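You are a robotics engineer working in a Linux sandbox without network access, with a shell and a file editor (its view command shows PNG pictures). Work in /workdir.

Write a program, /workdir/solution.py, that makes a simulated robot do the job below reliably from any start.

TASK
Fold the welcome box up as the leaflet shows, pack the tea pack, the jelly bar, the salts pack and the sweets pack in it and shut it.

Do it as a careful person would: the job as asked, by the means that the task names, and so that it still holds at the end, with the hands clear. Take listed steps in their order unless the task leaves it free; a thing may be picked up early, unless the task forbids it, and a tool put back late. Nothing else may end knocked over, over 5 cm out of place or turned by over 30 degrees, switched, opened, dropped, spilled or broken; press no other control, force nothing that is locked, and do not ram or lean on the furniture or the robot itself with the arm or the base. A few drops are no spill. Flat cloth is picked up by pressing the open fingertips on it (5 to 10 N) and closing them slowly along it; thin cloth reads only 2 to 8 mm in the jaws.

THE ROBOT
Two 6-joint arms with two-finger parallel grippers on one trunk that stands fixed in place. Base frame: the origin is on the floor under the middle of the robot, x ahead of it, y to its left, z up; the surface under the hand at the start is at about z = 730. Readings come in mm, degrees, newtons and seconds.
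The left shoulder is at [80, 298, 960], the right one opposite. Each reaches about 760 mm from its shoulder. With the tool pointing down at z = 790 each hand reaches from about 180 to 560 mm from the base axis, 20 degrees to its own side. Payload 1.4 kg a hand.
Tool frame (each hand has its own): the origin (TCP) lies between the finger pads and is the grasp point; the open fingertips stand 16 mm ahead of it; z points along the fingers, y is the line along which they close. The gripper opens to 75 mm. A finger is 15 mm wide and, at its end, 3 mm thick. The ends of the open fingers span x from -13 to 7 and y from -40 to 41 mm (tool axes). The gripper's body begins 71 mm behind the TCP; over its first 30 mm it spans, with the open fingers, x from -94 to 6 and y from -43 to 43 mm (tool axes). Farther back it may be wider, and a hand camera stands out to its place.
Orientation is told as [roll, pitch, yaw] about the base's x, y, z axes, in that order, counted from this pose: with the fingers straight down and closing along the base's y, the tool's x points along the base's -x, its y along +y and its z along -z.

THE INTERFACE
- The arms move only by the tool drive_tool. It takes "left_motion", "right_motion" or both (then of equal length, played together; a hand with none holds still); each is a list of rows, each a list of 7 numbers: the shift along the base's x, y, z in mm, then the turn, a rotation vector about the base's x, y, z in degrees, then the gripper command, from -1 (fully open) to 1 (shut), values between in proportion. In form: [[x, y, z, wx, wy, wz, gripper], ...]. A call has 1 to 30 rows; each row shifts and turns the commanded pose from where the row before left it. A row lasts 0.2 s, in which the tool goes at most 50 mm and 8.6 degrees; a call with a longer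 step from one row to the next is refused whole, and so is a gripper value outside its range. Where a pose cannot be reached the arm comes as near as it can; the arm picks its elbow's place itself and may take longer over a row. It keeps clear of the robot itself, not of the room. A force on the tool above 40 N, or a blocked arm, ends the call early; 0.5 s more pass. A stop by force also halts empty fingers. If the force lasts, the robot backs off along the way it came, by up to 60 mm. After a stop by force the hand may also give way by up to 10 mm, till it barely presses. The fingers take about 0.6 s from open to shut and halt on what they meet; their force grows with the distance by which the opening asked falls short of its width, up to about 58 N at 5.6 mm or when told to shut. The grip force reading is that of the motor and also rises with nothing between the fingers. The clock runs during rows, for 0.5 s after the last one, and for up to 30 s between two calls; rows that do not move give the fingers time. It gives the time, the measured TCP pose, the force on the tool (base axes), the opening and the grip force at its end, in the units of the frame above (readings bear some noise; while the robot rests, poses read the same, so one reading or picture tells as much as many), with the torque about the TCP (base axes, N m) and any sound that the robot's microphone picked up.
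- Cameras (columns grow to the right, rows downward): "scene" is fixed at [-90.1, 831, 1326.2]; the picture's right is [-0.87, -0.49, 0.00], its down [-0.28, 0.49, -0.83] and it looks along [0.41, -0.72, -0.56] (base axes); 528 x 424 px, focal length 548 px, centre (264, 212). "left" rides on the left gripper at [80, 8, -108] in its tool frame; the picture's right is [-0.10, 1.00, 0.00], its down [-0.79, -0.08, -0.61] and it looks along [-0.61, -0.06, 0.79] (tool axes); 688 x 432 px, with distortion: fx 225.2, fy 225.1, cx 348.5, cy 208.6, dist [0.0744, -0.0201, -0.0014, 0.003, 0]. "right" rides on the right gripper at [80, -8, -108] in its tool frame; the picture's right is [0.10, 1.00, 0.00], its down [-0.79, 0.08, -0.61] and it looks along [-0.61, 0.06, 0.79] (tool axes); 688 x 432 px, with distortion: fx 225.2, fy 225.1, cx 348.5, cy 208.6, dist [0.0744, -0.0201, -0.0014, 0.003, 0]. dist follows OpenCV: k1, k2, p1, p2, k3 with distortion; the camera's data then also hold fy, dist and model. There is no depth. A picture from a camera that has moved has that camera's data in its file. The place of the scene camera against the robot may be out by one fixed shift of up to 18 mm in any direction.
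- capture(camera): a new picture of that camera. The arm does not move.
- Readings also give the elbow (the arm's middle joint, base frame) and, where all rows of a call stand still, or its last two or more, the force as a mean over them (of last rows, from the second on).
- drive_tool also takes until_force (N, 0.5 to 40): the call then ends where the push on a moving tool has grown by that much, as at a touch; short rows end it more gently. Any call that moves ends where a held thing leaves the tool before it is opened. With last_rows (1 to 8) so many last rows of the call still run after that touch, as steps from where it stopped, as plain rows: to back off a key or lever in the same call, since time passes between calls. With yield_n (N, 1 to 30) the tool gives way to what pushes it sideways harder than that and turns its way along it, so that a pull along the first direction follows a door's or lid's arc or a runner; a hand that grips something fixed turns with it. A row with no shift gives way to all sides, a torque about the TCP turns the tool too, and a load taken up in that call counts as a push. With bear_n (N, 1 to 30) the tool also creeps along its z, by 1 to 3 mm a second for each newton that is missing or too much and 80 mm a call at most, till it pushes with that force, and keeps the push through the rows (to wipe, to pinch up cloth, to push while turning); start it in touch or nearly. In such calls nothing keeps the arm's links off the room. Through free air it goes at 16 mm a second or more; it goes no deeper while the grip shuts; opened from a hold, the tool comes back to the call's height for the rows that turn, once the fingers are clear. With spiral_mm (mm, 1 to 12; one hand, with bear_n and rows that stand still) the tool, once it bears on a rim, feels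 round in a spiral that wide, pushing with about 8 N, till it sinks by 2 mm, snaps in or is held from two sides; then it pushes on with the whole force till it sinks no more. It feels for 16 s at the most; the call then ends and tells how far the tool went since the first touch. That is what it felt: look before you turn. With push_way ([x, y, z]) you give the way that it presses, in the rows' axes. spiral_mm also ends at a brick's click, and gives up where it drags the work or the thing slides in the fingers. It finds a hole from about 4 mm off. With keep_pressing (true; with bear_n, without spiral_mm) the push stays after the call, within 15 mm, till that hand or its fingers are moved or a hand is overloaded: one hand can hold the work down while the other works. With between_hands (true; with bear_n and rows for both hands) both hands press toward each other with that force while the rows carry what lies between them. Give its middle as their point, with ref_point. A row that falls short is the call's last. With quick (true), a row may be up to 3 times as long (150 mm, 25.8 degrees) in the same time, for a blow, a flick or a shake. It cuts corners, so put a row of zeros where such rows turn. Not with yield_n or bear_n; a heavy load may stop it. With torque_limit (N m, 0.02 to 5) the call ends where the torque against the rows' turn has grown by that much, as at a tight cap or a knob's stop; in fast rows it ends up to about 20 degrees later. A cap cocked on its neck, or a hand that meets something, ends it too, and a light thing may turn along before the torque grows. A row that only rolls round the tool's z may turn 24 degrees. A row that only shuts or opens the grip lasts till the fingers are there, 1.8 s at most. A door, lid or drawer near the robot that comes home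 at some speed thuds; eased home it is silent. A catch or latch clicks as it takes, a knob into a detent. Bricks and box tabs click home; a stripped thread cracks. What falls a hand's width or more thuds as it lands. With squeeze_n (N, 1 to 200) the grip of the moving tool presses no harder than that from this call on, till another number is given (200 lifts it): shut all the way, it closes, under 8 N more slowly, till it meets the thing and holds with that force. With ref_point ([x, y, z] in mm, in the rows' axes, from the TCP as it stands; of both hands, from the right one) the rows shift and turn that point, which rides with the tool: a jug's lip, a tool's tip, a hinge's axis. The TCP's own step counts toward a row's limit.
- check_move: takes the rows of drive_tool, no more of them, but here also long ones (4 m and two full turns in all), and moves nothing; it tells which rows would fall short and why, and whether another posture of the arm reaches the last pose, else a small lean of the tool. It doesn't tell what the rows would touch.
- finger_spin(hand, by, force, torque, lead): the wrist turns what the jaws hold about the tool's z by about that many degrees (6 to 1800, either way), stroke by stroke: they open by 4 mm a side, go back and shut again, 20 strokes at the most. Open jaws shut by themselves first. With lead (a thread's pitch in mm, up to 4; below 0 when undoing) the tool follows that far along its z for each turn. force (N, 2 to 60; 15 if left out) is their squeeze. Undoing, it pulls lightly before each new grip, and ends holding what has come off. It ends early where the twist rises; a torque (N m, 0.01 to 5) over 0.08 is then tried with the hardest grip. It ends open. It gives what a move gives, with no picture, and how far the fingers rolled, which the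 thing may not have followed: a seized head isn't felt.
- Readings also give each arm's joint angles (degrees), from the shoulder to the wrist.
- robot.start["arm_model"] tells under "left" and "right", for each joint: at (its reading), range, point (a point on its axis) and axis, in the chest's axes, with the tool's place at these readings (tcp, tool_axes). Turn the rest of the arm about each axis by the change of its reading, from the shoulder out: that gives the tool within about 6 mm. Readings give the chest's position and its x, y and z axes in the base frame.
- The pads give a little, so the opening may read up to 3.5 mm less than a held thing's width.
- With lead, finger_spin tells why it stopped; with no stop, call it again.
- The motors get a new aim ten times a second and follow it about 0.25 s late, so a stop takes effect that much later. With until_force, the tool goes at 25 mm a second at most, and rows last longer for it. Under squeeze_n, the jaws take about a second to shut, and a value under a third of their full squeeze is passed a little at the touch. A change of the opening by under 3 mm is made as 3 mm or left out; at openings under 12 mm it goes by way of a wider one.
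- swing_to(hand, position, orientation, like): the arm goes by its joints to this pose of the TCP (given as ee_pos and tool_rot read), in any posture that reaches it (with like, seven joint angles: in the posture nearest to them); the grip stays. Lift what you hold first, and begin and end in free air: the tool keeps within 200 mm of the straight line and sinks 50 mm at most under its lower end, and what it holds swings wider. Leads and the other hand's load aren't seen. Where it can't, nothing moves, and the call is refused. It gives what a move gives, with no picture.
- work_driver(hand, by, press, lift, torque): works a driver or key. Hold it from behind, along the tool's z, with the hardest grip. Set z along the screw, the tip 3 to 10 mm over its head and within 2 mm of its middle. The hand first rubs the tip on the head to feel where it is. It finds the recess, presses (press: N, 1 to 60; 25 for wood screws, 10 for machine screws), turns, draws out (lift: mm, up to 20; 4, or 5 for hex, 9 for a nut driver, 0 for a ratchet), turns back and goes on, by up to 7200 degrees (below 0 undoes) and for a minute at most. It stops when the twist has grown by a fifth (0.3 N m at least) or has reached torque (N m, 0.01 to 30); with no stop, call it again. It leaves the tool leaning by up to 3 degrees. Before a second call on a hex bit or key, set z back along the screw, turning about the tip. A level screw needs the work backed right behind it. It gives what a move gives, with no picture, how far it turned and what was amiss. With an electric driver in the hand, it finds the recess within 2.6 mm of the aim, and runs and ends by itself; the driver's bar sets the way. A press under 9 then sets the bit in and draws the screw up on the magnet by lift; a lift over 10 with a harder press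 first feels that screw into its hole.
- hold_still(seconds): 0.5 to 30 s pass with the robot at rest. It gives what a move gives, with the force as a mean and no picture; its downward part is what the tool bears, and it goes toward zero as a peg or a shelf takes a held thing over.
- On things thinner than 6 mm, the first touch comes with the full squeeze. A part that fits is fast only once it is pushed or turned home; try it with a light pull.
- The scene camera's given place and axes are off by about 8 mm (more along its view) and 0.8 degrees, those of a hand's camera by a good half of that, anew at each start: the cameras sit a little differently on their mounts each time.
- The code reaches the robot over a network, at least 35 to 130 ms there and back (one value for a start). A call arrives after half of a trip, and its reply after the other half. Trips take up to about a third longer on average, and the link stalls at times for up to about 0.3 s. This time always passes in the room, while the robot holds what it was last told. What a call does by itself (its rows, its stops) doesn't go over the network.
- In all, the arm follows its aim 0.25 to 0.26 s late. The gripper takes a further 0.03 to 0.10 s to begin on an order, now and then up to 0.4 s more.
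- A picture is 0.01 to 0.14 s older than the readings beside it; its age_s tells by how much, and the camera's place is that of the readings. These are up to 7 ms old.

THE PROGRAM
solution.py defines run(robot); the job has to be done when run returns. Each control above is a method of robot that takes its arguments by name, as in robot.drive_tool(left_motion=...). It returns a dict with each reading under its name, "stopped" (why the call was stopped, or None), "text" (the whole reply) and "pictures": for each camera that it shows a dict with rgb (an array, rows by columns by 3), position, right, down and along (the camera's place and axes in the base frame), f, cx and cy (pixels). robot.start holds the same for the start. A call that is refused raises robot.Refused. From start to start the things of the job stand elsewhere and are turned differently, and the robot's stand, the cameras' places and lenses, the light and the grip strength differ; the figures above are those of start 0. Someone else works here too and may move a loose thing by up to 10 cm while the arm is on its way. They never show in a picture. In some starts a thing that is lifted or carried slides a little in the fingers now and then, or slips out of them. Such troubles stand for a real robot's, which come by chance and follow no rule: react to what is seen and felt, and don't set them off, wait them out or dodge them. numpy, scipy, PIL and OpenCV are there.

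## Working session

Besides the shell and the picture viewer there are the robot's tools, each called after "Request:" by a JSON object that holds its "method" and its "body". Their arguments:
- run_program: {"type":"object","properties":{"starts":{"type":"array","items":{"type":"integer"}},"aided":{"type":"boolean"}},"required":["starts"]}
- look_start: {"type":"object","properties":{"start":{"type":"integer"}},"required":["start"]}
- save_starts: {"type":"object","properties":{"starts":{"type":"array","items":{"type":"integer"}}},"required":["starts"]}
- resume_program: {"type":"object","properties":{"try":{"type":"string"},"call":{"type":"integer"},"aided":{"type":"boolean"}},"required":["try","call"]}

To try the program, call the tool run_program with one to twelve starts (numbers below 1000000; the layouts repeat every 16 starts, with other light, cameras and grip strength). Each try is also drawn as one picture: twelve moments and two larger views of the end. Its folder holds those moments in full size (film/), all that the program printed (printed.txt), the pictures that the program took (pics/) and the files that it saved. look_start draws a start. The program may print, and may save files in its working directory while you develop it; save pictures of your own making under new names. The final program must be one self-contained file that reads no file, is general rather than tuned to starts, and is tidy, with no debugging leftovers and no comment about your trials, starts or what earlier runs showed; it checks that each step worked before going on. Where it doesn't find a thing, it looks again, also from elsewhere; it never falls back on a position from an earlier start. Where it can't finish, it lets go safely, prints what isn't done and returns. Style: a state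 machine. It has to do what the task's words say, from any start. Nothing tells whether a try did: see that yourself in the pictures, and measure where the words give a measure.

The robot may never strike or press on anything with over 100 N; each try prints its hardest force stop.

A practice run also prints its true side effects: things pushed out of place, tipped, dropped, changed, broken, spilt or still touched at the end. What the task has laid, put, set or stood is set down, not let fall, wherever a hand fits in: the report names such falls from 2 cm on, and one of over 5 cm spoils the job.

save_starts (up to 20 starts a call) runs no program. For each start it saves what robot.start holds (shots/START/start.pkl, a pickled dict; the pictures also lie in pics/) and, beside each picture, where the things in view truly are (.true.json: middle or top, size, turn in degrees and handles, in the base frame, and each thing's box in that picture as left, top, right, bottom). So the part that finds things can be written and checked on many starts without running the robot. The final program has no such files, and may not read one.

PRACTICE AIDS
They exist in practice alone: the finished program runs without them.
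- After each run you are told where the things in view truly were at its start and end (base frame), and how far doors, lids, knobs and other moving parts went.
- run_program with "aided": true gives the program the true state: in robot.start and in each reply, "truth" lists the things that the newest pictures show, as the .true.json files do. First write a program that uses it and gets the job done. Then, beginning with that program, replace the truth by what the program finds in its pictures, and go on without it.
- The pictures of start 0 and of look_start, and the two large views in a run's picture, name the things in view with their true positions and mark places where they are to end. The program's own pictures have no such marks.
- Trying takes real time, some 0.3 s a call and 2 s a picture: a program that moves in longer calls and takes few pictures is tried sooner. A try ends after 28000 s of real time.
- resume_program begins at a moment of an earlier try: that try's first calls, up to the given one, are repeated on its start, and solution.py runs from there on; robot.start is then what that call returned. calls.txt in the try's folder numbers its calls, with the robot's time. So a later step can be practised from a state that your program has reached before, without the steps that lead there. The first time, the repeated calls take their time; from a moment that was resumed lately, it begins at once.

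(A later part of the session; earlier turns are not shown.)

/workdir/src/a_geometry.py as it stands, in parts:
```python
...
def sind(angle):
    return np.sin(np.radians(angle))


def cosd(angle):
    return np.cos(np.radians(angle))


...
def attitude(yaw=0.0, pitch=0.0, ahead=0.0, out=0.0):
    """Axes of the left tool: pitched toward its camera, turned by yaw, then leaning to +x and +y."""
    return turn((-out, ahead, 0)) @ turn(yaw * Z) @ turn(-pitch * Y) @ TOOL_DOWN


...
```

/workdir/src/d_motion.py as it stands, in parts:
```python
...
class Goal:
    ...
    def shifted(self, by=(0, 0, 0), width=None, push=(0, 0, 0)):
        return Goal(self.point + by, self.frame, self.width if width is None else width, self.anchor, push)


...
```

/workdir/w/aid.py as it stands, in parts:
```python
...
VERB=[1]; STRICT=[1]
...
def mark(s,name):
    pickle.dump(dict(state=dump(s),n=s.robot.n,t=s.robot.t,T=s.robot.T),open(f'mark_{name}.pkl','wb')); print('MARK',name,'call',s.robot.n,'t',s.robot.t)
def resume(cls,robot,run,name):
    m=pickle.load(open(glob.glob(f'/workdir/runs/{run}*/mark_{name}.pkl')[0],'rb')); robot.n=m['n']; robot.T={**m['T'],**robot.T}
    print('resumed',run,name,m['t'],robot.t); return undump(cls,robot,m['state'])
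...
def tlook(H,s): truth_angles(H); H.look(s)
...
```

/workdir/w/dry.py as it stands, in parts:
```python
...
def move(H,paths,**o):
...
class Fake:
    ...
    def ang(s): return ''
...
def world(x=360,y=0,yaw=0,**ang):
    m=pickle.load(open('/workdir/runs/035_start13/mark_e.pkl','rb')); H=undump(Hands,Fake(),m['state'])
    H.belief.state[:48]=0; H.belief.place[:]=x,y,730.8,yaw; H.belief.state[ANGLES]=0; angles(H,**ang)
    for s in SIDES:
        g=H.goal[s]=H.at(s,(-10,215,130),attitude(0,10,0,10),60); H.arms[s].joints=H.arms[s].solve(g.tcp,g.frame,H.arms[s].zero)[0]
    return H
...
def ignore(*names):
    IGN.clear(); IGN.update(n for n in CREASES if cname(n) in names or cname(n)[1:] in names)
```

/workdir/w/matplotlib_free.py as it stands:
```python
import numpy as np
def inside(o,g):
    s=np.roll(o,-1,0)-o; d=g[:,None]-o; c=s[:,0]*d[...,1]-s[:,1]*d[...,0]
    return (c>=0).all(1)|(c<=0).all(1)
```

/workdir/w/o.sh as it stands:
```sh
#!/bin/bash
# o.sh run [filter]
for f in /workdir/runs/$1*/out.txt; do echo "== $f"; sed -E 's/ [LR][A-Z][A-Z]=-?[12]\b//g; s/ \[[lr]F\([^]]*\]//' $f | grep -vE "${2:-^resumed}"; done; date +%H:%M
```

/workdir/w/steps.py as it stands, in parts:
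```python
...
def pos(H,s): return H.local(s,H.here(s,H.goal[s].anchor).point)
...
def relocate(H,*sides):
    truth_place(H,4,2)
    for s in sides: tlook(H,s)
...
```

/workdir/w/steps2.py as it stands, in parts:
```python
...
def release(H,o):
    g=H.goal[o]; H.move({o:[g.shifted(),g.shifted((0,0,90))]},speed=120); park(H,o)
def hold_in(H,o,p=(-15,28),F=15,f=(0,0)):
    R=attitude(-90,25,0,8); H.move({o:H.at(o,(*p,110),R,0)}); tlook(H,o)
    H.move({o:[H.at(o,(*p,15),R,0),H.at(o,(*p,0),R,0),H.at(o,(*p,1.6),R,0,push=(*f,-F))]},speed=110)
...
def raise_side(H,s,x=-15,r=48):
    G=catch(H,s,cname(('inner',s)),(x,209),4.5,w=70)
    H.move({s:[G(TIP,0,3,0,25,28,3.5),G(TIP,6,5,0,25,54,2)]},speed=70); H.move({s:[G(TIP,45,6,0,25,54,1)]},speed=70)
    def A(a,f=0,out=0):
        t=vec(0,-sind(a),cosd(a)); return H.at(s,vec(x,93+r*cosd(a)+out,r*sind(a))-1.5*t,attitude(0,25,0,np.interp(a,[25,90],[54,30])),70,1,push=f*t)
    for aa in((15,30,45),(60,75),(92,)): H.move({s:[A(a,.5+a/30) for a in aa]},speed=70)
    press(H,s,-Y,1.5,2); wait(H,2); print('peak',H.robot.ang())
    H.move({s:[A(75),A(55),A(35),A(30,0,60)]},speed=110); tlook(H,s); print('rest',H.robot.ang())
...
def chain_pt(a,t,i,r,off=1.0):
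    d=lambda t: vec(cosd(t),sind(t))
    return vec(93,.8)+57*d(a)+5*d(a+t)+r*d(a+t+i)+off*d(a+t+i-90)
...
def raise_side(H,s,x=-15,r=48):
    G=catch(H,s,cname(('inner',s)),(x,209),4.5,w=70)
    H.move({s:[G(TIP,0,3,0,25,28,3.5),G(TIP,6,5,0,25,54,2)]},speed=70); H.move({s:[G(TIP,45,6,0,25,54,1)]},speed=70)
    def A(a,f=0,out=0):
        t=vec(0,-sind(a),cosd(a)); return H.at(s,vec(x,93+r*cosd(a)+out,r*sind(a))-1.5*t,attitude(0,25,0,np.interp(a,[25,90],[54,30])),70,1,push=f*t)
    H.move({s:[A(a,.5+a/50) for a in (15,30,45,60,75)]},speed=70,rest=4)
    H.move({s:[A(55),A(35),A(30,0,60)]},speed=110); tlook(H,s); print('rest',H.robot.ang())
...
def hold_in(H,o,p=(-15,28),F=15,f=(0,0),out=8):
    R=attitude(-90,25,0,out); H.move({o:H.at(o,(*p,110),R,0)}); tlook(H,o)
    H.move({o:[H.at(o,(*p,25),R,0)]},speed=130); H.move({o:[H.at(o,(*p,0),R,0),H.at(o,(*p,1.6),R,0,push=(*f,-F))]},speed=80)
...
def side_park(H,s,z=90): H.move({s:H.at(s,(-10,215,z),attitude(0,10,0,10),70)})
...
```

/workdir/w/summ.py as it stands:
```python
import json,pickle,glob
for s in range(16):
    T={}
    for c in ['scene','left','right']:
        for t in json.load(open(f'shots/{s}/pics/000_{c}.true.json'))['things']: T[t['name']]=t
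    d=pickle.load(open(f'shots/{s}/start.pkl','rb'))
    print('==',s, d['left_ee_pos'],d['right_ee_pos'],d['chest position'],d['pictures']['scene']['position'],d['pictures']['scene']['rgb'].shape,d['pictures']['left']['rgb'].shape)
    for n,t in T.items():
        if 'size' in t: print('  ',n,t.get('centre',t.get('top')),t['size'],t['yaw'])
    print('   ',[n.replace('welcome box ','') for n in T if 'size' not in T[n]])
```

```bash
cd /workdir; grep -n -A9 -E '^def (pos|holder|press|edge_h|wait|relocate|shift_pack)\(' w/steps.py | cut -c1-260 | awk '!seen[$0]++' | head -80; cat w/sh.py w/film.py; python w/summ.py | cut -c1-220; ls runs/061*/
```

```text
3:def pos(H,s): return H.local(s,H.here(s,H.goal[s].anchor).point)
4:def holder(H,o,p,R,F=20,f=(0,0),look=True):
5-    H.move({o:H.at(o,(*p,80),R,0)})
6-    if look: tlook(H,o)
7-    H.move({o:[H.at(o,(*p,15),R,0),H.at(o,(*p,0),R,0),H.at(o,(*p,1.6),R,0,push=(*f,-F))]},speed=110)
8-def pry(H,s,name,p,front,C,L,zs,lam2=14,w=60):
9-    p=vec(*p,0); d=X if front else -Y; fg=-1 if front else 1
10-    def att(y,pt,lam): return attitude(-90-y,pt,-lam,0) if front else attitude(y,pt,0,lam)
11-    R=att(-8,-3,5); A=lambda q,f=(0,0,0): H.at(s,q,R,w,fg,push=f)
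12-    H.move({s:A(p-d*10+25*Z)}); tlook(H,s); o=f'pry {name} C{C}'
13-    H.move({s:[A(p-d*10+Z),A(p-d*10+Z,-2*Z),A(p-2*d+Z,-2*Z),A(p-2*d+Z,(C+.5)*d-2*Z)]},speed=60); z0=pos(H,s)[2]; o+=f' e{fm(pos(H,s)-p)}'
--
21:def press(H,s,direction,tol=1.0,n=4):
22-    """carry on until the anchor has got to its goal along direction"""
23-    goal=H.goal[s]; d=H.at(s,Z,np.eye(3),0,push=direction).push; extra=0
24-    for _ in range(n):
25-        m=-H.miss(s)@d
26-        if m<tol: break
27-        extra+=m; H.move({s:goal.shifted(extra*d,push=goal.push)},speed=60); H.goal[s]=goal
28-    return extra
29:def shift_pack(H,s,name,to):
30-    t=H.robot.T[name]; y=wrap(t['yaw']+s*30,180)-s*30; R=attitude(y); c=vec(*t['centre'][:2],t['centre'][2]-8.5); A=vec(0,0,16); to=vec(*to,730)
31-    H.move({s:[Goal(c+90*Z,R,70,A),Goal(c+30*Z,R,70,A)]}); H.settle(s)
32-    H.move({s:[Goal(c+3*Z,R,70,A),Goal(c+3*Z,R,t['size'][1]-4,A)]},rest=2); print(name,H.arms[s].width)
33-    w=t['size'][1]-4
34-    H.move({s:[Goal(c+25*Z,R,w,A),Goal(to+25*Z,R,w,A),Goal(to+3*Z,R,w,A),Goal(to+3*Z,R,60,A),Goal(to+90*Z,R,60,A)]})
35-def drag(H,x,y,yaw,F=4,spot=(-10,110)):
36-    R=attitude(0,5,0,8); b=H.belief
37-    H.move({s:[H.at(s,(*spot,80),R,0),H.at(s,(*spot,0),R,0),H.at(s,(*spot,1),R,0,push=-F*Z)] for s in SIDES})
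38-    p0=b.place.copy(); d=vec(x,y,p0[2],yaw)-p0; paths={s:[] for s in SIDES}
62:def edge_h(H,name):
63-    if name[1:]=='IW':
64-        a=T(H,*[name[0]+x for x in("OW","WT","IW")])
65-        return np.nan if None in a else 57*sind(a[0])+5*sind(a[0]+a[1])+54*sind(sum(a))
66-    a=T(H,name)[0]
67-    return np.nan if a is None else {'FW':57,'RLW':48,'LLW':48}.get(name,50)*sind(a)
68-def trial(H,s,name,p,front,stages,w=60):
69-    """stages: list of lists of keyframes (anchor,along,inward,z,yaw,pitch,lam,C,D)"""
70-    p=vec(*p,0); d=X if front else -Y; t=-Y if front else X; fg=-1 if front else 1
71-    def G(an,al,inw,z,y,pt,lam,C=0,D=0):
141:def wait(H,t): H.note(H.robot.hold_still(seconds=t))
142-def back_sweep(H,s,a0,a1,r=105):
143-    def A(a,y=74,f=0): 
144-        t=vec(-sind(a),0,cosd(a)); return H.at(s,vec(56+r*cosd(a),y,r*sind(a)),turn(-max(0,a-15)*.5*Y)@attitude(0,5,0,62),60,1,push=f*t)
145-    H.move({s:[A(a0,150)]}); H.move({s:[A(a0,105),A(a0+8)]},speed=70)
146-    H.move({s:[A(a,f=1) for a in np.linspace(a0+8,a1,5)[1:]]},speed=90); wait(H,2)
147-    pk=H.robot.ang()
148-    H.move({s:[A(a1*.7),A(a1*.42),A(a1*.42,160)]}); print('back sweep',a1,'peak',pk,'rest',H.robot.ang())
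149-def back_over(H,s,a0,a1,r=46):
150-    def A(a,y=70,f=0):
157:def relocate(H,*sides):
158-    truth_place(H,4,2)
159-    for s in sides: tlook(H,s)
160-def over(H,s,end,a0,a1,beta=40,u=30,y=104,e=-4,step=12,hold=3):
161-    """end=+1 back wall, -1 front wall; pinch the ear at a0 and roll to a1"""
162-    def A(a,w=0,back=0,f=0,e=0):
163-        r=vec(end*cosd(a),0,sind(a)); R=turn(r*e*end)@attitude(-90,90-beta,end*(90-a))
164-        return H.at(s,vec(56*end,y,1)+u*r-back*R[:,2],R,w,push=-f*Z)
165-    H.move({s:A(a0,44,55)}); tlook(H,s)
166-    H.move({s:A(a0,44)},speed=80); H.move({s:A(a0,0)},rest=1)
#!/usr/bin/env python3
# sh.py run-glob cols scale n1 n2 ... : sheet of overlays (o###.jpg) 
import sys,glob,cv2,numpy as np
fs=[]
for run in sorted(glob.glob('/workdir/runs/'+sys.argv[1]+'*')):
    al=sorted(glob.glob(run+'/o*.jpg'))
    for a in sys.argv[4:]:
        if ':' in a: i,j=a.split(':'); fs+=al[int(i) if i else None:int(j) if j else None]
        else: fs+=glob.glob(run+f'/o{int(a):03d}.jpg')
c=int(sys.argv[2]); sc=float(sys.argv[3]); ims=[cv2.resize(cv2.imread(f),None,fx=sc,fy=sc,interpolation=cv2.INTER_AREA) for f in fs]
ims+=[0*ims[0]]*(-len(ims)%c); cv2.imwrite('/workdir/w/t.png',np.vstack([np.hstack(ims[i:i+c]) for i in range(0,len(ims),c)]))
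#!/usr/bin/env python3
# film.py run cols i j k ...
import sys,glob,cv2,numpy as np
fs=sorted(glob.glob('/workdir/runs/'+sys.argv[1]+'*/film/*.png')); print([f.split('/')[-1] for f in fs])
c=int(sys.argv[2]); ims=[cv2.imread(fs[int(i)])[:,70:570] for i in sys.argv[3:]]
ims+=[0*ims[0]]*(-len(ims)%c); cv2.imwrite('/workdir/w/t.png',np.vstack([np.hstack(ims[i:i+c]) for i in range(0,len(ims),c)]))
== 0 [281.0, 278.3, 985.6] [272.0, -11.7, 940.6] [0.0, -0.1, 959.9] [ -90.1  831.  1326.2] (424, 528, 3) (432, 688, 3)
   welcome box [411.0, 125.0, 731.0] [186.0, 112.0, 2.0] -92.0
   tea pack [513.0, 364.0, 738.0] [68.0, 42.0, 17.0] 137.0
   welcome box inside [415.0, 125.0, 732.0] [147.0, 86.0] -92.0
   jelly bar [364.0, 502.0, 738.0] [72.0, 30.0, 17.0] -44.0
   salts pack [617.0, -112.0, 738.0] [62.0, 40.0, 17.0] -129.0
   sweets pack [275.0, -58.0, 738.0] [56.0, 36.0, 17.0] 57.0
    ['right front ear', 'right wall top', 'right outer wall', 'right inner wall', 'front wall', 'left front ear', 'left wall top', 'left outer wall', 'left inner wall', 'right back ear']
== 1 [285.2, 170.4, 981.3] [262.9, -73.9, 979.9] [0.2, -0.2, 959.9] [ 350.3 -548.9 1459.2] (424, 528, 3) (432, 688, 3)
   welcome box [313.0, 71.0, 731.0] [186.0, 112.0, 2.0] -112.0
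   tea pack [283.0, 348.0, 738.0] [68.0, 42.0, 17.0] 120.0
   welcome box inside [317.0, 70.0, 732.0] [147.0, 86.0] -112.0
   jelly bar [399.0, 442.0, 738.0] [72.0, 30.0, 17.0] -157.0
   salts pack [315.0, -234.0, 738.0] [62.0, 40.0, 17.0] -178.0
   sweets pack [516.0, -223.0, 738.0] [56.0, 36.0, 17.0] 165.0
    ['right wall top', 'right inner wall', 'right outer wall', 'left front ear', 'right back ear', 'left outer wall', 'front wall', 'right front ear', 'left wall top', 'left inner wall']
== 2 [308.0, 245.5, 1016.6] [388.3, -421.3, 941.3] [-0.1, 0.1, 959.9] [ 136.3 -435.3 1655.4] (424, 528, 3) (432, 688, 3)
   welcome box [398.0, 131.0, 731.0] [186.0, 112.0, 2.0] -99.0
   tea pack [239.0, 445.0, 738.0] [68.0, 42.0, 17.0] 133.0
   welcome box inside [402.0, 131.0, 732.0] [147.0, 86.0] -99.0
   jelly bar [400.0, 489.0, 738.0] [72.0, 30.0, 17.0] 78.0
   salts pack [558.0, -172.0, 738.0] [62.0, 40.0, 17.0] 18.0
   sweets pack [467.0, -122.0, 738.0] [56.0, 36.0, 17.0] -171.0
    ['left front ear', 'front wall', 'left outer wall', 'left wall top', 'left inner wall', 'left back ear', 'back wall', 'right front ear', 'right outer wall', 'right wall top']
== 3 [327.0, 302.8, 1010.4] [270.8, -30.4, 983.0] [-0.0, 0.0, 960.1] [  -14.  -1295.4  1730.9] (424, 528, 3) (432, 688, 3)
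   welcome box [357.0, 155.0, 731.0] [186.0, 112.0, 2.0] -121.0
   tea pack [338.0, 512.0, 738.0] [68.0, 42.0, 17.0] 96.0
   welcome box inside [360.0, 153.0, 732.0] [147.0, 86.0] -121.0
   jelly bar [486.0, 358.0, 740.0] [72.0, 30.0, 17.0] -106.0
   salts pack [529.0, -125.0, 738.0] [62.0, 40.0, 17.0] -167.0
   sweets pack [302.0, -233.0, 738.0] [56.0, 36.0, 17.0] 163.0
    ['right inner wall', 'right wall top', 'right outer wall', 'right back ear', 'left front ear', 'right front ear', 'left outer wall', 'left wall top', 'front wall', 'left inner wall']
== 4 [318.8, 99.1, 940.5] [303.2, -137.8, 996.4] [-0.3, 0.0, 959.9] [  93.7  571.6 1526.2] (424, 528, 3) (432, 688, 3)
   welcome box [350.0, -69.0, 731.0] [186.0, 112.0, 2.0] -94.0
   tea pack [452.0, 247.0, 738.0] [68.0, 42.0, 17.0] 178.0
   welcome box inside [354.0, -69.0, 732.0] [147.0, 86.0] -94.0
   jelly bar [391.0, 353.0, 738.0] [72.0, 30.0, 17.0] 121.0
   salts pack [450.0, -242.0, 740.0] [62.0, 40.0, 17.0] 82.0
   sweets pack [369.0, -354.0, 738.0] [56.0, 36.0, 17.0] -112.0
    ['left wall top', 'left inner wall', 'left outer wall', 'left front ear', 'left back ear', 'front wall', 'right front ear', 'right outer wall', 'right wall top', 'right inner wall']
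== 5 [318.7, 276.0, 978.7] [268.2, -48.7, 941.6] [-0.0, 0.2, 960.0] [ 133.1  721.4 1457.6] (424, 528, 3) (432, 688, 3)
   welcome box [357.0, 130.0, 731.0] [186.0, 112.0, 2.0] -112.0
   tea pack [432.0, 424.0, 738.0] [68.0, 42.0, 17.0] 29.0
   welcome box inside [361.0, 128.0, 732.0] [147.0, 86.0] -112.0
   jelly bar [218.0, 331.0, 738.0] [72.0, 30.0, 17.0] -163.0
   salts pack [207.0, -199.0, 738.0] [62.0, 40.0, 17.0] 61.0
   sweets pack [580.0, -103.0, 738.0] [56.0, 36.0, 17.0] 108.0
    ['right inner wall', 'right wall top', 'right outer wall', 'right front ear', 'right back ear', 'left front ear', 'left outer wall', 'left wall top', 'left inner wall', 'front wall']
== 6 [286.1, 270.5, 941.2] [272.8, -13.4, 940.2] [0.0, 0.0, 960.1] [  93.8  824.1 1320.4] (424, 528, 3) (432, 688, 3)
   welcome box [378.0, 159.0, 731.0] [186.0, 112.0, 2.0] -92.0
   tea pack [400.0, 441.0, 738.0] [68.0, 42.0, 17.0] -56.0
   welcome box inside [382.0, 159.0, 732.0] [147.0, 86.0] -92.0
   jelly bar [593.0, 319.0, 738.0] [72.0, 30.0, 17.0] -72.0
   salts pack [278.0, -123.0, 738.0] [62.0, 40.0, 17.0] 2.0
   sweets pack [462.0, -115.0, 738.0] [56.0, 36.0, 17.0] -167.0
    ['left front ear', 'right front ear', 'right inner wall', 'right wall top', 'left outer wall', 'right outer wall', 'left wall top', 'front wall', 'left inner wall', 'left back ear']
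== 7 [355.1, 172.7, 942.0] [318.6, -92.3, 941.6] [0.2, -0.1, 960.0] [ 134.9 1088.8 1494.8] (424, 528, 3) (432, 688, 3)
   welcome box [502.0, 32.0, 731.0] [186.0, 112.0, 2.0] 141.0
   tea pack [462.0, 402.0, 738.0] [68.0, 42.0, 17.0] 25.0
   welcome box inside [500.0, 29.0, 732.0] [147.0, 86.0] 141.0
   jelly bar [400.0, 323.0, 738.0] [72.0, 30.0, 17.0] -5.0
   salts pack [472.0, -335.0, 738.0] [62.0, 40.0, 17.0] 140.0
   sweets pack [268.0, -239.0, 738.0] [56.0, 36.0, 17.0] 69.0
    ['right inner wall', 'right lid wing', 'right wall top', 'tuck flap', 'lid', 'right outer wall', 'right front ear', 'right back ear', 'back wall', 'left lid wing']
== 8 [344.5, 193.0, 974.5] [327.0, -63.3, 940.7] [-0.0, -0.2, 960.2] [ 402.1  648.1 1559.4] (424, 528, 3) (432, 688, 3)
   welcome box [455.0, 49.0, 731.0] [186.0, 112.0, 2.0] -90.0
   tea pack [584.0, 331.0, 738.0] [68.0, 42.0, 17.0] -26.0
   welcome box inside [459.0, 49.0, 732.0] [147.0, 86.0] -90.0
   jelly bar [452.0, 388.0, 738.0] [72.0, 30.0, 17.0] 179.0
   salts pack [392.0, -210.0, 738.0] [62.0, 40.0, 17.0] -132.0
   sweets pack [604.0, -169.0, 738.0] [56.0, 36.0, 17.0] -18.0
    ['right front ear', 'front wall', 'right outer wall', 'right wall top', 'left front ear', 'right inner wall', 'left wall top', 'left outer wall', 'left inner wall', 'right back ear']
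== 9 [347.3, 499.3, 944.9] [246.4, -482.4, 1004.3] [0.0, 0.1, 960.1] [ 298.2  591.6 1655.1] (424, 528, 3) (432, 688, 3)
   welcome box [414.0, -52.0, 731.0] [186.0, 112.0, 2.0] -158.0
   tea pack [493.0, 212.0, 738.0] [68.0, 42.0, 17.0] -30.0
   welcome box inside [416.0, -56.0, 732.0] [147.0, 86.0] -158.0
   jelly bar [542.0, 336.0, 738.0] [72.0, 30.0, 17.0] -168.0
   salts pack [564.0, -346.0, 738.0] [62.0, 40.0, 17.0] -145.0
   sweets pack [313.0, -341.0, 738.0] [56.0, 36.0, 17.0] -123.0
    ['right lid wing', 'right back ear', 'tuck flap', 'right inner wall', 'lid']
== 10 [316.2, 234.4, 1002.9] [268.7, -48.9, 983.2] [-0.0, 0.0, 960.0] [ 338.3 -663.2 1439.9] (424, 528, 3) (432, 688, 3)
   welcome box [368.0, 86.0, 731.0] [186.0, 112.0, 2.0] -69.0
   tea pack [548.0, 254.0, 740.0] [68.0, 42.0, 17.0] 82.0
   welcome box inside [372.0, 87.0, 732.0] [147.0, 86.0] -69.0
   jelly bar [429.0, 415.0, 738.0] [72.0, 30.0, 17.0] -15.0
   salts pack [515.0, -172.0, 738.0] [62.0, 40.0, 17.0] -79.0
   sweets pack [362.0, -226.0, 738.0] [56.0, 36.0, 17.0] 6.0
    ['right front ear', 'left wall top', 'left inner wall', 'left outer wall', 'front wall', 'left back ear', 'left front ear', 'right outer wall', 'right wall top', 'right inner wall']
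== 11 [304.6, 136.9, 1016.0] [319.1, -94.4, 941.3] [0.0, 0.1, 960.1] [  89.3  -43.9 1771.7] (424, 528, 3) (432, 688, 3)
   welcome box [307.0, 12.0, 731.0] [186.0, 112.0, 2.0] -52.0
   tea pack [408.0, 315.0, 738.0] [68.0, 42.0, 17.0] 85.0
   welcome box inside [310.0, 15.0, 732.0] [147.0, 86.0] -52.0
   jelly bar [214.0, 287.0, 738.0] [72.0, 30.0, 17.0] 91.0
   salts pack [598.0, -240.0, 738.0] [62.0, 40.0, 17.0] -79.0
   sweets pack [209.0, -246.0, 738.0] [56.0, 36.0, 17.0] -14.0
    ['right front ear', 'right outer wall', 'right wall top', 'front wall', 'right inner wall', 'right back ear', 'back wall', 'left back ear', 'left front ear', 'left outer wall']
== 12 [328.9, 219.0, 965.1] [376.5, -453.9, 939.1] [0.1, 0.2, 960.0] [ 195.4 -558.1 1592.2] (424, 528, 3) (432, 688, 3)
   welcome box [392.0, 101.0, 731.0] [186.0, 112.0, 2.0] -127.0
   tea pack [502.0, 504.0, 738.0] [68.0, 42.0, 17.0] 171.0
   welcome box inside [395.0, 99.0, 732.0] [147.0, 86.0] -127.0
   jelly bar [500.0, 404.0, 738.0] [72.0, 30.0, 17.0] -170.0
   salts pack [632.0, -216.0, 738.0] [62.0, 40.0, 17.0] 1.0
   sweets pack [429.0, -171.0, 738.0] [56.0, 36.0, 17.0] 3.0
    ['left front ear', 'front wall', 'left outer wall', 'left wall top', 'left inner wall', 'right front ear', 'left back ear', 'back wall', 'right outer wall', 'right wall top']
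== 13 [314.5, 109.2, 982.4] [362.4, -155.5, 941.6] [-0.0, -0.1, 959.8] [ 277.9  608.  1449.7] (424, 528, 3) (432, 688, 3)
   welcome box [361.0, -5.0, 731.0] [186.0, 112.0, 2.0] -91.0
   tea pack [442.0, 287.0, 738.0] [68.0, 42.0, 17.0] -10.0
   welcome box inside [365.0, -6.0, 732.0] [147.0, 86.0] -91.0
   jelly bar [342.0, 247.0, 738.0] [72.0, 30.0, 17.0] -78.0
   salts pack [350.0, -344.0, 738.0] [62.0, 40.0, 17.0] 119.0
   sweets pack [513.0, -325.0, 738.0] [56.0, 36.0, 17.0] 50.0
    ['right wall top', 'right outer wall', 'right inner wall', 'right back ear', 'right front ear', 'left front ear', 'left outer wall', 'left wall top', 'left inner wall', 'back wall']
== 14 [264.2, 462.9, 981.5] [370.8, -137.3, 940.6] [0.1, -0.0, 960.2] [ 192.8  253.  1774.8] (424, 528, 3) (432, 688, 3)
   welcome box [319.0, 37.0, 731.0] [186.0, 112.0, 2.0] -73.0
   tea pack [449.0, 267.0, 738.0] [68.0, 42.0, 17.0] -142.0
   welcome box inside [323.0, 38.0, 732.0] [147.0, 86.0] -73.0
   jelly bar [510.0, 150.0, 740.0] [72.0, 30.0, 17.0] 49.0
   salts pack [436.0, -255.0, 738.0] [62.0, 40.0, 17.0] -5.0
   sweets pack [268.0, -297.0, 738.0] [56.0, 36.0, 17.0] -119.0
    ['right inner wall', 'right wall top', 'right outer wall', 'right front ear', 'right back ear', 'right lid wing', 'front wall', 'back wall', 'lid', 'left inner wall']
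== 15 [215.8, 511.0, 989.0] [324.1, -75.4, 941.0] [0.1, -0.1, 959.9] [-176.4 -278.1 1859.3] (424, 528, 3) (432, 688, 3)
   welcome box [327.0, 84.0, 731.0] [186.0, 112.0, 2.0] -125.0
   tea pack [600.0, 433.0, 738.0] [68.0, 42.0, 17.0] 2.0
   welcome box inside [331.0, 81.0, 732.0] [147.0, 86.0] -125.0
   jelly bar [504.0, 325.0, 738.0] [72.0, 30.0, 17.0] -139.0
   salts pack [520.0, -114.0, 740.0] [62.0, 40.0, 17.0] 156.0
   sweets pack [305.0, -142.0, 738.0] [56.0, 36.0, 17.0] -80.0
    ['right back ear', 'right outer wall', 'right wall top', 'right lid wing', 'right inner wall', 'back wall', 'lid', 'right front ear', 'front wall', 'tuck flap']
calls.txt
film
film.png
mark_free.pkl
mark_l.pkl
o204.jpg
o208.jpg
o209.jpg
out.txt
p204.pkl
p208.pkl
p209.pkl
pics
printed.txt
solution.py
```

View /workdir/start0/pics/000_scene.png

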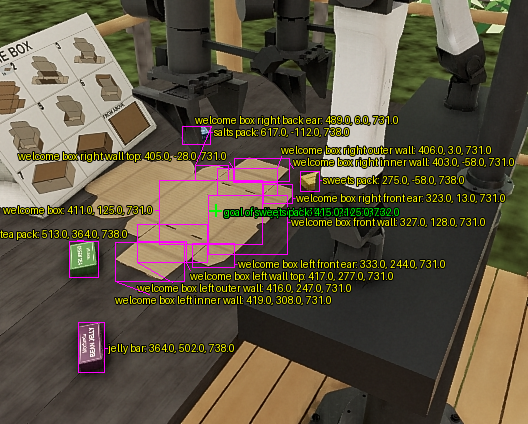

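```bash
cd /workdir; cat > w/steps3.py <<'E'
from steps2 import *
def heard(H): return 'heard' in H.reply
def wall_clamp(H,o,F=14,x=-8):
    """hold a locked side wall from above"""
    A=lambda w,z,f=0: H.at(o,(x,90,z),attitude(0,28),w,push=(.2*f,0,-f))
    H.move({o:A(50,95)}); tlook(H,o)
    H.move({o:[A(40,60),A(40,25)]},speed=90); H.move({o:A(0,25)},rest=3,squeeze_n=40); H.move({o:A(0,25,F)},speed=80)
def wall_unclamp(H,o):
    g=H.goal[o]; H.move({o:g.shifted()}); H.move({o:g.shifted(width=40)},rest=1,squeeze_n=200); H.move({o:g.shifted((0,0,80),width=40)},speed=100)
def roll_side(H,s,x=-15,a0=36,r=28,sq=(15,24,32)):
    def A(p,lean,w,f=(0,0),pitch=25,x=x): return H.at(s,vec(x,*p),attitude(0,pitch,0,lean),w,-1,push=(0,*f))
    def K(a,t,i,lean,w=None,f=0,y=94.5,inw=0,r=r):
        p=chain_pt(a,t,i,r)
        if w is None: w=(y-p[0])/cosd(lean)
        return A(p,lean,w,f*vec(cosd(a+t+i+90),sind(a+t+i+90))-(inw,0))
    H.move({s:[A((207,85),55,70,pitch=15,x=0),A((200,44),58,0,pitch=15,x=0)]})
    H.move({s:[A(chain_pt(a0,0,0,32,14),58,0,pitch=20,x=0)]},speed=100)
    H.move({s:[K(a0+15,0,0,52,0,.3),K(68,2,2,40,0,.6),K(74,2,2,34,40,.6)]},speed=70)
    H.move({s:[K(88,5,4,32,40,1.2),K(91,14,10,30,40,3),K(91,30,12,26,42,3.2)]},speed=70)
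    for k in ((90,48,11,24,None,3,101,.3),(90,66,11,26,None,3.2,98,.6),(90,82,12,26,None,3.4,96,.8),(90,95,14,24,None,3.8,95,.8),(90,90,35,16,None,3.5,94.5,.5),(90,88,55,7,None,2.8),(90,88,72,0,None,2),(90,88,84,0,None,1)):
        H.move({s:K(*k)},speed=50)
    G=lambda w,z=28,f=0: H.at(s,vec(x,90.5,z),attitude(0,25,0,0),w,push=(.2*f,0,-f))
    H.move({s:G(0)},rest=5,squeeze_n=sq[0]); print('pinched',H.robot.ang()); mark(H,'p'); done=heard(H)
    for q in sq:
        H.move({s:G(0,28)},rest=1,squeeze_n=q); done|=heard(H)
        for z,f in ((28,.9*q),(18,1.2*q)):
            if not done: H.move({s:G(0,z,f)},speed=60,rest=1); done|=heard(H)
        if done: break
        z=pos(H,s)[2]; H.move({s:G(0,z)},speed=100); H.move({s:G(12,z)}); H.move({s:G(12,28)},speed=60)
    z=pos(H,s)[2]; H.move({s:G(0,z,3)},speed=100); H.move({s:G(40,z)},rest=1,squeeze_n=200); H.move({s:G(40,100)},speed=100); tlook(H,s); print('rest',H.robot.ang())
E
cat > solution.py <<'E'
import sys; sys.path.insert(0,'/workdir/w')
from steps3 import *
@main
def run(robot,st):
    H=resume(Hands,robot,'061_start13','free'); VERB[0]=1
    relocate(H,LEFT,RIGHT); side_park(H,LEFT,120)
    hold_in(H,RIGHT,out=0); raise_side(H,LEFT); mark(H,'lr')
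    release(H,RIGHT); wall_clamp(H,RIGHT); side_park(H,LEFT); tlook(H,LEFT)
    roll_side(H,LEFT); wall_unclamp(H,RIGHT); relocate(H,LEFT,RIGHT); mark(H,'tray')
E
cat > w/t13.py <<'E'
from dry import *; from steps3 import *
TOL[0]=6; H=world(376,7,-8,FW=89,BW=89,FE=81,BE=82,ROW=90,RWT=90,RIW=89,LOW=8); ignore('LOW','LIW','LWT','ROW','RWT','RIW')
side_park(H,LEFT,120);hold_in(H,RIGHT,out=0); raise_side(H,LEFT); release(H,RIGHT); wall_clamp(H,RIGHT); side_park(H,LEFT); H.reply={}; roll_side(H,LEFT,sq=(15,))
E
cd w; python t13.py
```

```text
  hold_in:266 r: bod/TF=5@0.7
  hold_in:267 r: motor/TF=2@1.0
  hold_in:267 r: motor/TF=-0@2.0
  catch:23 l: web/LLW=3@1.0 bod/LLW=4@1.0
  catch:24 l: web/LLW=-2@5.7 bod/LLW=-5@5.3
catch LIW nan nan
  raise_side:444 l: fin/table=7@2.0
  raise_side:444 l: fin/table=8@0.2
  raise_side:447 l: fin/table=10@0.3 tip/LFE=2@5.0
  raise_side:448 l: tip/LFE=6@0.2
rest 
  release:120 r: motor/TF=-0@1.0
  park:18 r: bod/TF=-1@0.3
  wall_clamp:7 r: tip/RFE=-2@0.7 fin/RFE=-2@1.0 tip/RBE=1@0.7
  wall_clamp:7 r: fin/RFE=-2@1.0 tip/RFE=1@1.0 tip/RBE=2@1.0
  roll_side:21 l: tip/LFE=3@1.0
  roll_side:21 l: tip/LFE=-1@1.0
  roll_side:21 l: tip/LFE=-1@1.0 fin/LFE=5@1.0
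  roll_side:21 l: tip/LFE=-2@1.0 fin/LFE=2@1.0
  roll_side:21 l: tip/LFE=-2@1.0 fin/LFE=-0@1.0
  roll_side:21 l: tip/LFE=-3@1.0 fin/LFE=-2@1.0
  roll_side:21 l: tip/LFE=-3@1.0 fin/LFE=-2@1.0
  roll_side:23 l: tip/LFE=-0@1.0 fin/LFE=-3@1.0
pinched 
  roll_side:25 l: tip/LFE=-0@1.0 fin/LFE=-3@1.0
  roll_side:27 l: tip/LFE=-0@1.0 fin/LFE=-3@1.0
  roll_side:27 l: tip/LFE=-0@0.5 fin/LFE=-5@1.0
  roll_side:29 l: tip/LFE=-0@1.0 fin/LFE=-5@1.0
  roll_side:29 l: tip/LFE=-2@1.0 fin/LFE=-2@1.0
  roll_side:29 l: tip/LFE=-2@1.0 fin/LFE=-1@1.0
  roll_side:30 l: tip/LFE=-0@1.0 fin/LFE=-3@1.0
  roll_side:30 l: tip/LFE=-1@0.3 fin/LFE=-0@0.3
rest 
```

```bash
cd /workdir; sed -i 's/hold_in(H,RIGHT,out=0)/hold_in(H,RIGHT,p=(-22,28),out=0)/' solution.py; sed -i "s/^def wall_clamp/def release(H,o):\n    g=H.goal[o]; H.move({o:[g.shifted(),g.shifted((0,0,90))]},speed=120); H.move({o:[H.at(o,(-25,190,125),attitude(-60,15,0,5),40),H.at(o,(-10,215,130),attitude(0,10,0,10),60)]})\ndef wall_clamp/" w/steps3.py
```

```text
(no output)
```

Request:
{"method": "resume_program", "body": {"try": "061_start13", "call": 209, "aided": true}}

```text
start 13: the program ran to its end; ended at 395 s after 9 calls; force stops 1, the hardest at 40 N; side effects: none; picture: runs/063_start13/film.png
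truly, at the start (base frame, mm): welcome box middle [361.0, -5.0, 731.0], turned -91.0 degrees; tea pack middle [442.0, 287.0, 738.0], turned -10.0 degrees; welcome box inside top [365.0, -6.0, 732.0], turned -91.0 degrees; jelly bar middle [342.0, 247.0, 738.0], turned -78.0 degrees; salts pack middle [350.0, -344.0, 738.0], turned 119.0 degrees; sweets pack middle [513.0, -325.0, 738.0], turned 50.0 degrees; welcome box right wall top middle [358.0, -158.0, 731.0], turned to 0.0 degrees (shut 90.0, open 0.0); welcome box right outer wall middle [359.0, -127.0, 731.0], turned to -0.0 degrees (shut 90.0, open 0.0); welcome box right inner wall middle [358.0, -189.0, 731.0], turned to 0.0 degrees (shut 90.0, open 0.0); welcome box right back ear middle [442.0, -122.0, 731.0], turned to 0.0 degrees (shut 90.0, open 0.0); welcome box right front ear middle [276.0, -120.0, 731.0], turned to -0.0 degrees (shut 90.0, open 0.0); welcome box left front ear middle [280.0, 111.0, 731.0], turned to -0.0 degrees (shut 90.0, open 0.0); welcome box left outer wall middle [363.0, 116.0, 731.0], turned to -0.0 degrees (shut 90.0, open 0.0); welcome box left wall top middle [363.0, 147.0, 731.0], turned to 0.0 degrees (shut 90.0, open 0.0); welcome box left inner wall middle [364.0, 178.0, 731.0], turned to 0.0 degrees (shut 90.0, open 0.0); welcome box back wall middle [445.0, -7.0, 731.0], turned to -0.0 degrees (shut 90.0, open 0.0)
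truly, at the end (base frame, mm): welcome box middle [376.0, 7.0, 731.0], turned -98.0 degrees; tea pack middle [453.0, 377.0, 738.0], turned -11.0 degrees; welcome box inside top [380.0, 6.0, 732.0], turned -98.0 degrees; jelly bar middle [342.0, 379.0, 738.0], turned -78.0 degrees; sweets pack middle [513.0, -325.0, 738.0], turned 50.0 degrees; welcome box front wall middle [319.0, 14.0, 759.0], turned to 86.9 degrees (shut 90.0, open 0.0); welcome box right front ear middle [332.0, -79.0, 759.0], turned to 89.5 degrees (shut 90.0, open 0.0); welcome box right inner wall middle [365.0, -81.0, 760.0], turned to 88.8 degrees (shut 90.0, open 0.0); welcome box right outer wall middle [364.0, -86.0, 760.0], turned to 89.5 degrees (shut 90.0, open 0.0); welcome box left inner wall middle [401.0, 186.0, 748.0], turned to 0.8 degrees (shut 90.0, open 0.0); welcome box right wall top middle [364.0, -84.0, 788.0], turned to 90.4 degrees (shut 90.0, open 0.0); welcome box right back ear middle [396.0, -88.0, 759.0], turned to 89.5 degrees (shut 90.0, open 0.0); welcome box left wall top middle [397.0, 157.0, 742.0], turned to 0.8 degrees (shut 90.0, open 0.0); welcome box back wall middle [433.0, -1.0, 760.0], turned to 87.6 degrees (shut 90.0, open 0.0); welcome box left outer wall middle [393.0, 127.0, 736.0], turned to 10.5 degrees (shut 90.0, open 0.0); welcome box left lid wing middle [451.0, 104.0, 845.0], turned to -0.7 degrees (shut 90.0, open 0.0)
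truly, parts that move: welcome box right wall top turns from 90 (shut) to 0 (open) degrees: 0 at the start, 0 to 91.7 on the way, 90.4 at the end; welcome box right outer wall turns from 90 (shut) to 0 (open) degrees: -0 at the start, -0 to 89.8 on the way, 89.5 at the end; welcome box right inner wall turns from 90 (shut) to 0 (open) degrees: 0 at the start, 0 to 107.8 on the way, 88.8 at the end; welcome box right back ear turns from 90 (shut) to 0 (open) degrees: 0 at the start, 0 to 89.5 on the way, 89.5 at the end; welcome box right front ear turns from 90 (shut) to 0 (open) degrees: -0 at the start, -0 to 89.5 on the way, 89.5 at the end; welcome box left front ear turns from 90 (shut) to 0 (open) degrees: -0 at the start, -0 to 90 on the way, 80.9 at the end; welcome box left outer wall turns from 90 (shut) to 0 (open) degrees: -0 at the start, -0 to 10.5 on the way, 10.5 at the end; welcome box left wall top turns from 90 (shut) to 0 (open) degrees: 0 at the start, 0 to 0.8 on the way, 0.8 at the end
```

```bash
cd /workdir; w/o.sh 063 | sed -E 's/ (RBE|RFE|ROW|RIW|RWT|RLW)[=~]-?[0-9]+//g' | cut -c1-170
```

```text
== /workdir/runs/063_start13/out.txt
210  look l 163/225 d (0 2 1) P (376 1 731 -7) FW~86 BW~89 LID~-2 LFE~81 LBE~82 LOW~10 | B(376 7 0)-8 LFE=81 LBE=81
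211  look r 189/225 d (1 3 1) P (376 0 731 -7) FW~86 BW~89 LFE~81 LBE~81 LOW~10 | B(376 7 0)-8 LFE=81 LBE=81
212 l(-13 218 121) e(-2 3 1) F(-2 0 0) w70.1 B(376 7 0)-8 FW=87
213 r(-21 28 109) e(1 0 -1) F(-1 0 0) B(376 7 0)-8 FW=87 TF=1 BW=88
214  look r 68/123 d (0 -3 -1) P (376 1 731 -7) FW~87 BW~89 LFE~81 LBE~81 LOW~10 | B(376 7 0)-8 FW=87 TF=1 BW=88
215 r(-21 27 26) e(1 1 1) F(0 0 0) B(376 7 0)-8 FW=87 BW=88 LFE=81
216 r(-22 29 2) e(0 -1 1) F(0 -2 18) B(376 7 0)-8 FW=87 BW=88 LFE=81
 !!  stopped in row 3 (left hand): the force on the tool passed its limit at 40 N (the readings are from after the stop); the commanded pose is now the measured one  off 
  at stop [('(3 233 64)', '(2 0 -1)'), ('(-21 25 6)', '(0 0 1)')] B(376 7 0)-8 FW=87 BW=88 LOW=10
  after ['(0 0 1)', '(-1 1 1)']
Trouble stop ['run:7', 'raise_side:443', 'catch:23', 'move:87']
14:42
```

```bash
cd /workdir; cat >> w/steps3.py <<'E'
def reraise(H,s,x=-15,r=48,top=80):
    G=lambda y,z: H.at(s,vec(x,y,z),attitude(0,25,0,54),70,1)
    H.move({s:[G(235,70),G(225,25)]}); H.move({s:[G(220,7),G(165,7)]},speed=70)
    def A(a,f=0,out=0):
        t=vec(0,-sind(a),cosd(a)); return H.at(s,vec(x,93+r*cosd(a)+out,r*sind(a))-1.5*t,attitude(0,25,0,np.interp(a,[25,90],[54,30])),70,1,push=f*t)
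    H.move({s:[A(a,.5+a/50) for a in np.linspace(15,top,5)]},speed=70,rest=2)
    H.move({s:[A(55),A(35),A(30,0,60)]},speed=110); tlook(H,s); print('rest',H.robot.ang())
E
cat > solution.py <<'E'
import sys; sys.path.insert(0,'/workdir/w')
from steps3 import *
@main
def run(robot,st):
    H=resume(Hands,robot,'061_start13','free'); VERB[0]=1
    relocate(H,LEFT,RIGHT); side_park(H,LEFT,120)
    wall_clamp(H,RIGHT); reraise(H,LEFT); mark(H,'lr')
    side_park(H,LEFT); tlook(H,LEFT)
    roll_side(H,LEFT); wall_unclamp(H,RIGHT); relocate(H,LEFT,RIGHT); mark(H,'tray')
E
```

```text
(no output)
```

Request:
{"method": "resume_program", "body": {"try": "061_start13", "call": 209, "aided": true}}

```text
start 13: the program ran to its end; ended at 454 s after 52 calls; force stops 0; side effects: none; picture: runs/064_start13/film.png
truly, at the start (base frame, mm): welcome box middle [361.0, -5.0, 731.0], turned -91.0 degrees; tea pack middle [442.0, 287.0, 738.0], turned -10.0 degrees; welcome box inside top [365.0, -6.0, 732.0], turned -91.0 degrees; jelly bar middle [342.0, 247.0, 738.0], turned -78.0 degrees; salts pack middle [350.0, -344.0, 738.0], turned 119.0 degrees; sweets pack middle [513.0, -325.0, 738.0], turned 50.0 degrees; welcome box right wall top middle [358.0, -158.0, 731.0], turned to 0.0 degrees (shut 90.0, open 0.0); welcome box right outer wall middle [359.0, -127.0, 731.0], turned to -0.0 degrees (shut 90.0, open 0.0); welcome box right inner wall middle [358.0, -189.0, 731.0], turned to 0.0 degrees (shut 90.0, open 0.0); welcome box right back ear middle [442.0, -122.0, 731.0], turned to 0.0 degrees (shut 90.0, open 0.0); welcome box right front ear middle [276.0, -120.0, 731.0], turned to -0.0 degrees (shut 90.0, open 0.0); welcome box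 left front ear middle [280.0, 111.0, 731.0], turned to -0.0 degrees (shut 90.0, open 0.0); welcome box left outer wall middle [363.0, 116.0, 731.0], turned to -0.0 degrees (shut 90.0, open 0.0); welcome box left wall top middle [363.0, 147.0, 731.0], turned to 0.0 degrees (shut 90.0, open 0.0); welcome box left inner wall middle [364.0, 178.0, 731.0], turned to 0.0 degrees (shut 90.0, open 0.0); welcome box back wall middle [445.0, -7.0, 731.0], turned to -0.0 degrees (shut 90.0, open 0.0)
truly, at the end (base frame, mm): welcome box middle [377.0, 2.0, 731.0], turned -97.0 degrees; tea pack middle [453.0, 377.0, 738.0], turned -11.0 degrees; welcome box inside top [381.0, 2.0, 732.0], turned -97.0 degrees; jelly bar middle [342.0, 379.0, 738.0], turned -78.0 degrees; salts pack middle [350.0, -344.0, 738.0], turned 119.0 degrees; sweets pack middle [513.0, -325.0, 738.0], turned 50.0 degrees; welcome box right wall top middle [366.0, -88.0, 788.0], turned to 90.2 degrees (shut 90.0, open 0.0); welcome box left wall top middle [389.0, 93.0, 788.0], turned to 91.6 degrees (shut 90.0, open 0.0); welcome box right lid wing middle [427.0, -110.0, 845.0], turned to -18.0 degrees (shut 90.0, open 0.0); welcome box left lid wing middle [448.0, 100.0, 845.0], turned to -0.3 degrees (shut 90.0, open 0.0); welcome box left inner wall middle [388.0, 90.0, 760.0], turned to 88.8 degrees (shut 90.0, open 0.0); welcome box left outer wall middle [389.0, 95.0, 760.0], turned to 89.6 degrees (shut 90.0, open 0.0); welcome box right inner wall middle [366.0, -85.0, 760.0], turned to 89.0 degrees (shut 90.0, open 0.0); welcome box left front ear middle [357.0, 97.0, 758.0], turned to 89.5 degrees (shut 90.0, open 0.0); welcome box right outer wall middle [365.0, -91.0, 760.0], turned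 to 89.5 degrees (shut 90.0, open 0.0); welcome box right front ear middle [334.0, -84.0, 758.0], turned to 89.5 degrees (shut 90.0, open 0.0)
truly, parts that move: welcome box right wall top turns from 90 (shut) to 0 (open) degrees: 0 at the start, 0 to 91.5 on the way, 90.2 at the end; welcome box right outer wall turns from 90 (shut) to 0 (open) degrees: -0 at the start, -0 to 90.3 on the way, 89.5 at the end; welcome box right inner wall turns from 90 (shut) to 0 (open) degrees: 0 at the start, 0 to 89.8 on the way, 89 at the end; welcome box right back ear turns from 90 (shut) to 0 (open) degrees: 0 at the start, 0 to 89.8 on the way, 89.5 at the end; welcome box right front ear turns from 90 (shut) to 0 (open) degrees: -0 at the start, -0 to 89.8 on the way, 89.5 at the end; welcome box left front ear turns from 90 (shut) to 0 (open) degrees: -0 at the start, -0 to 90.1 on the way, 89.5 at the end; welcome box left outer wall turns from 90 (shut) to 0 (open) degrees: -0 at the start, -0 to 90.4 on the way, 89.6 at the end; welcome box left wall top turns from 90 (shut) to 0 (open) degrees: 0 at the start, 0 to 101.1 on the way, 91.6 at the end
```

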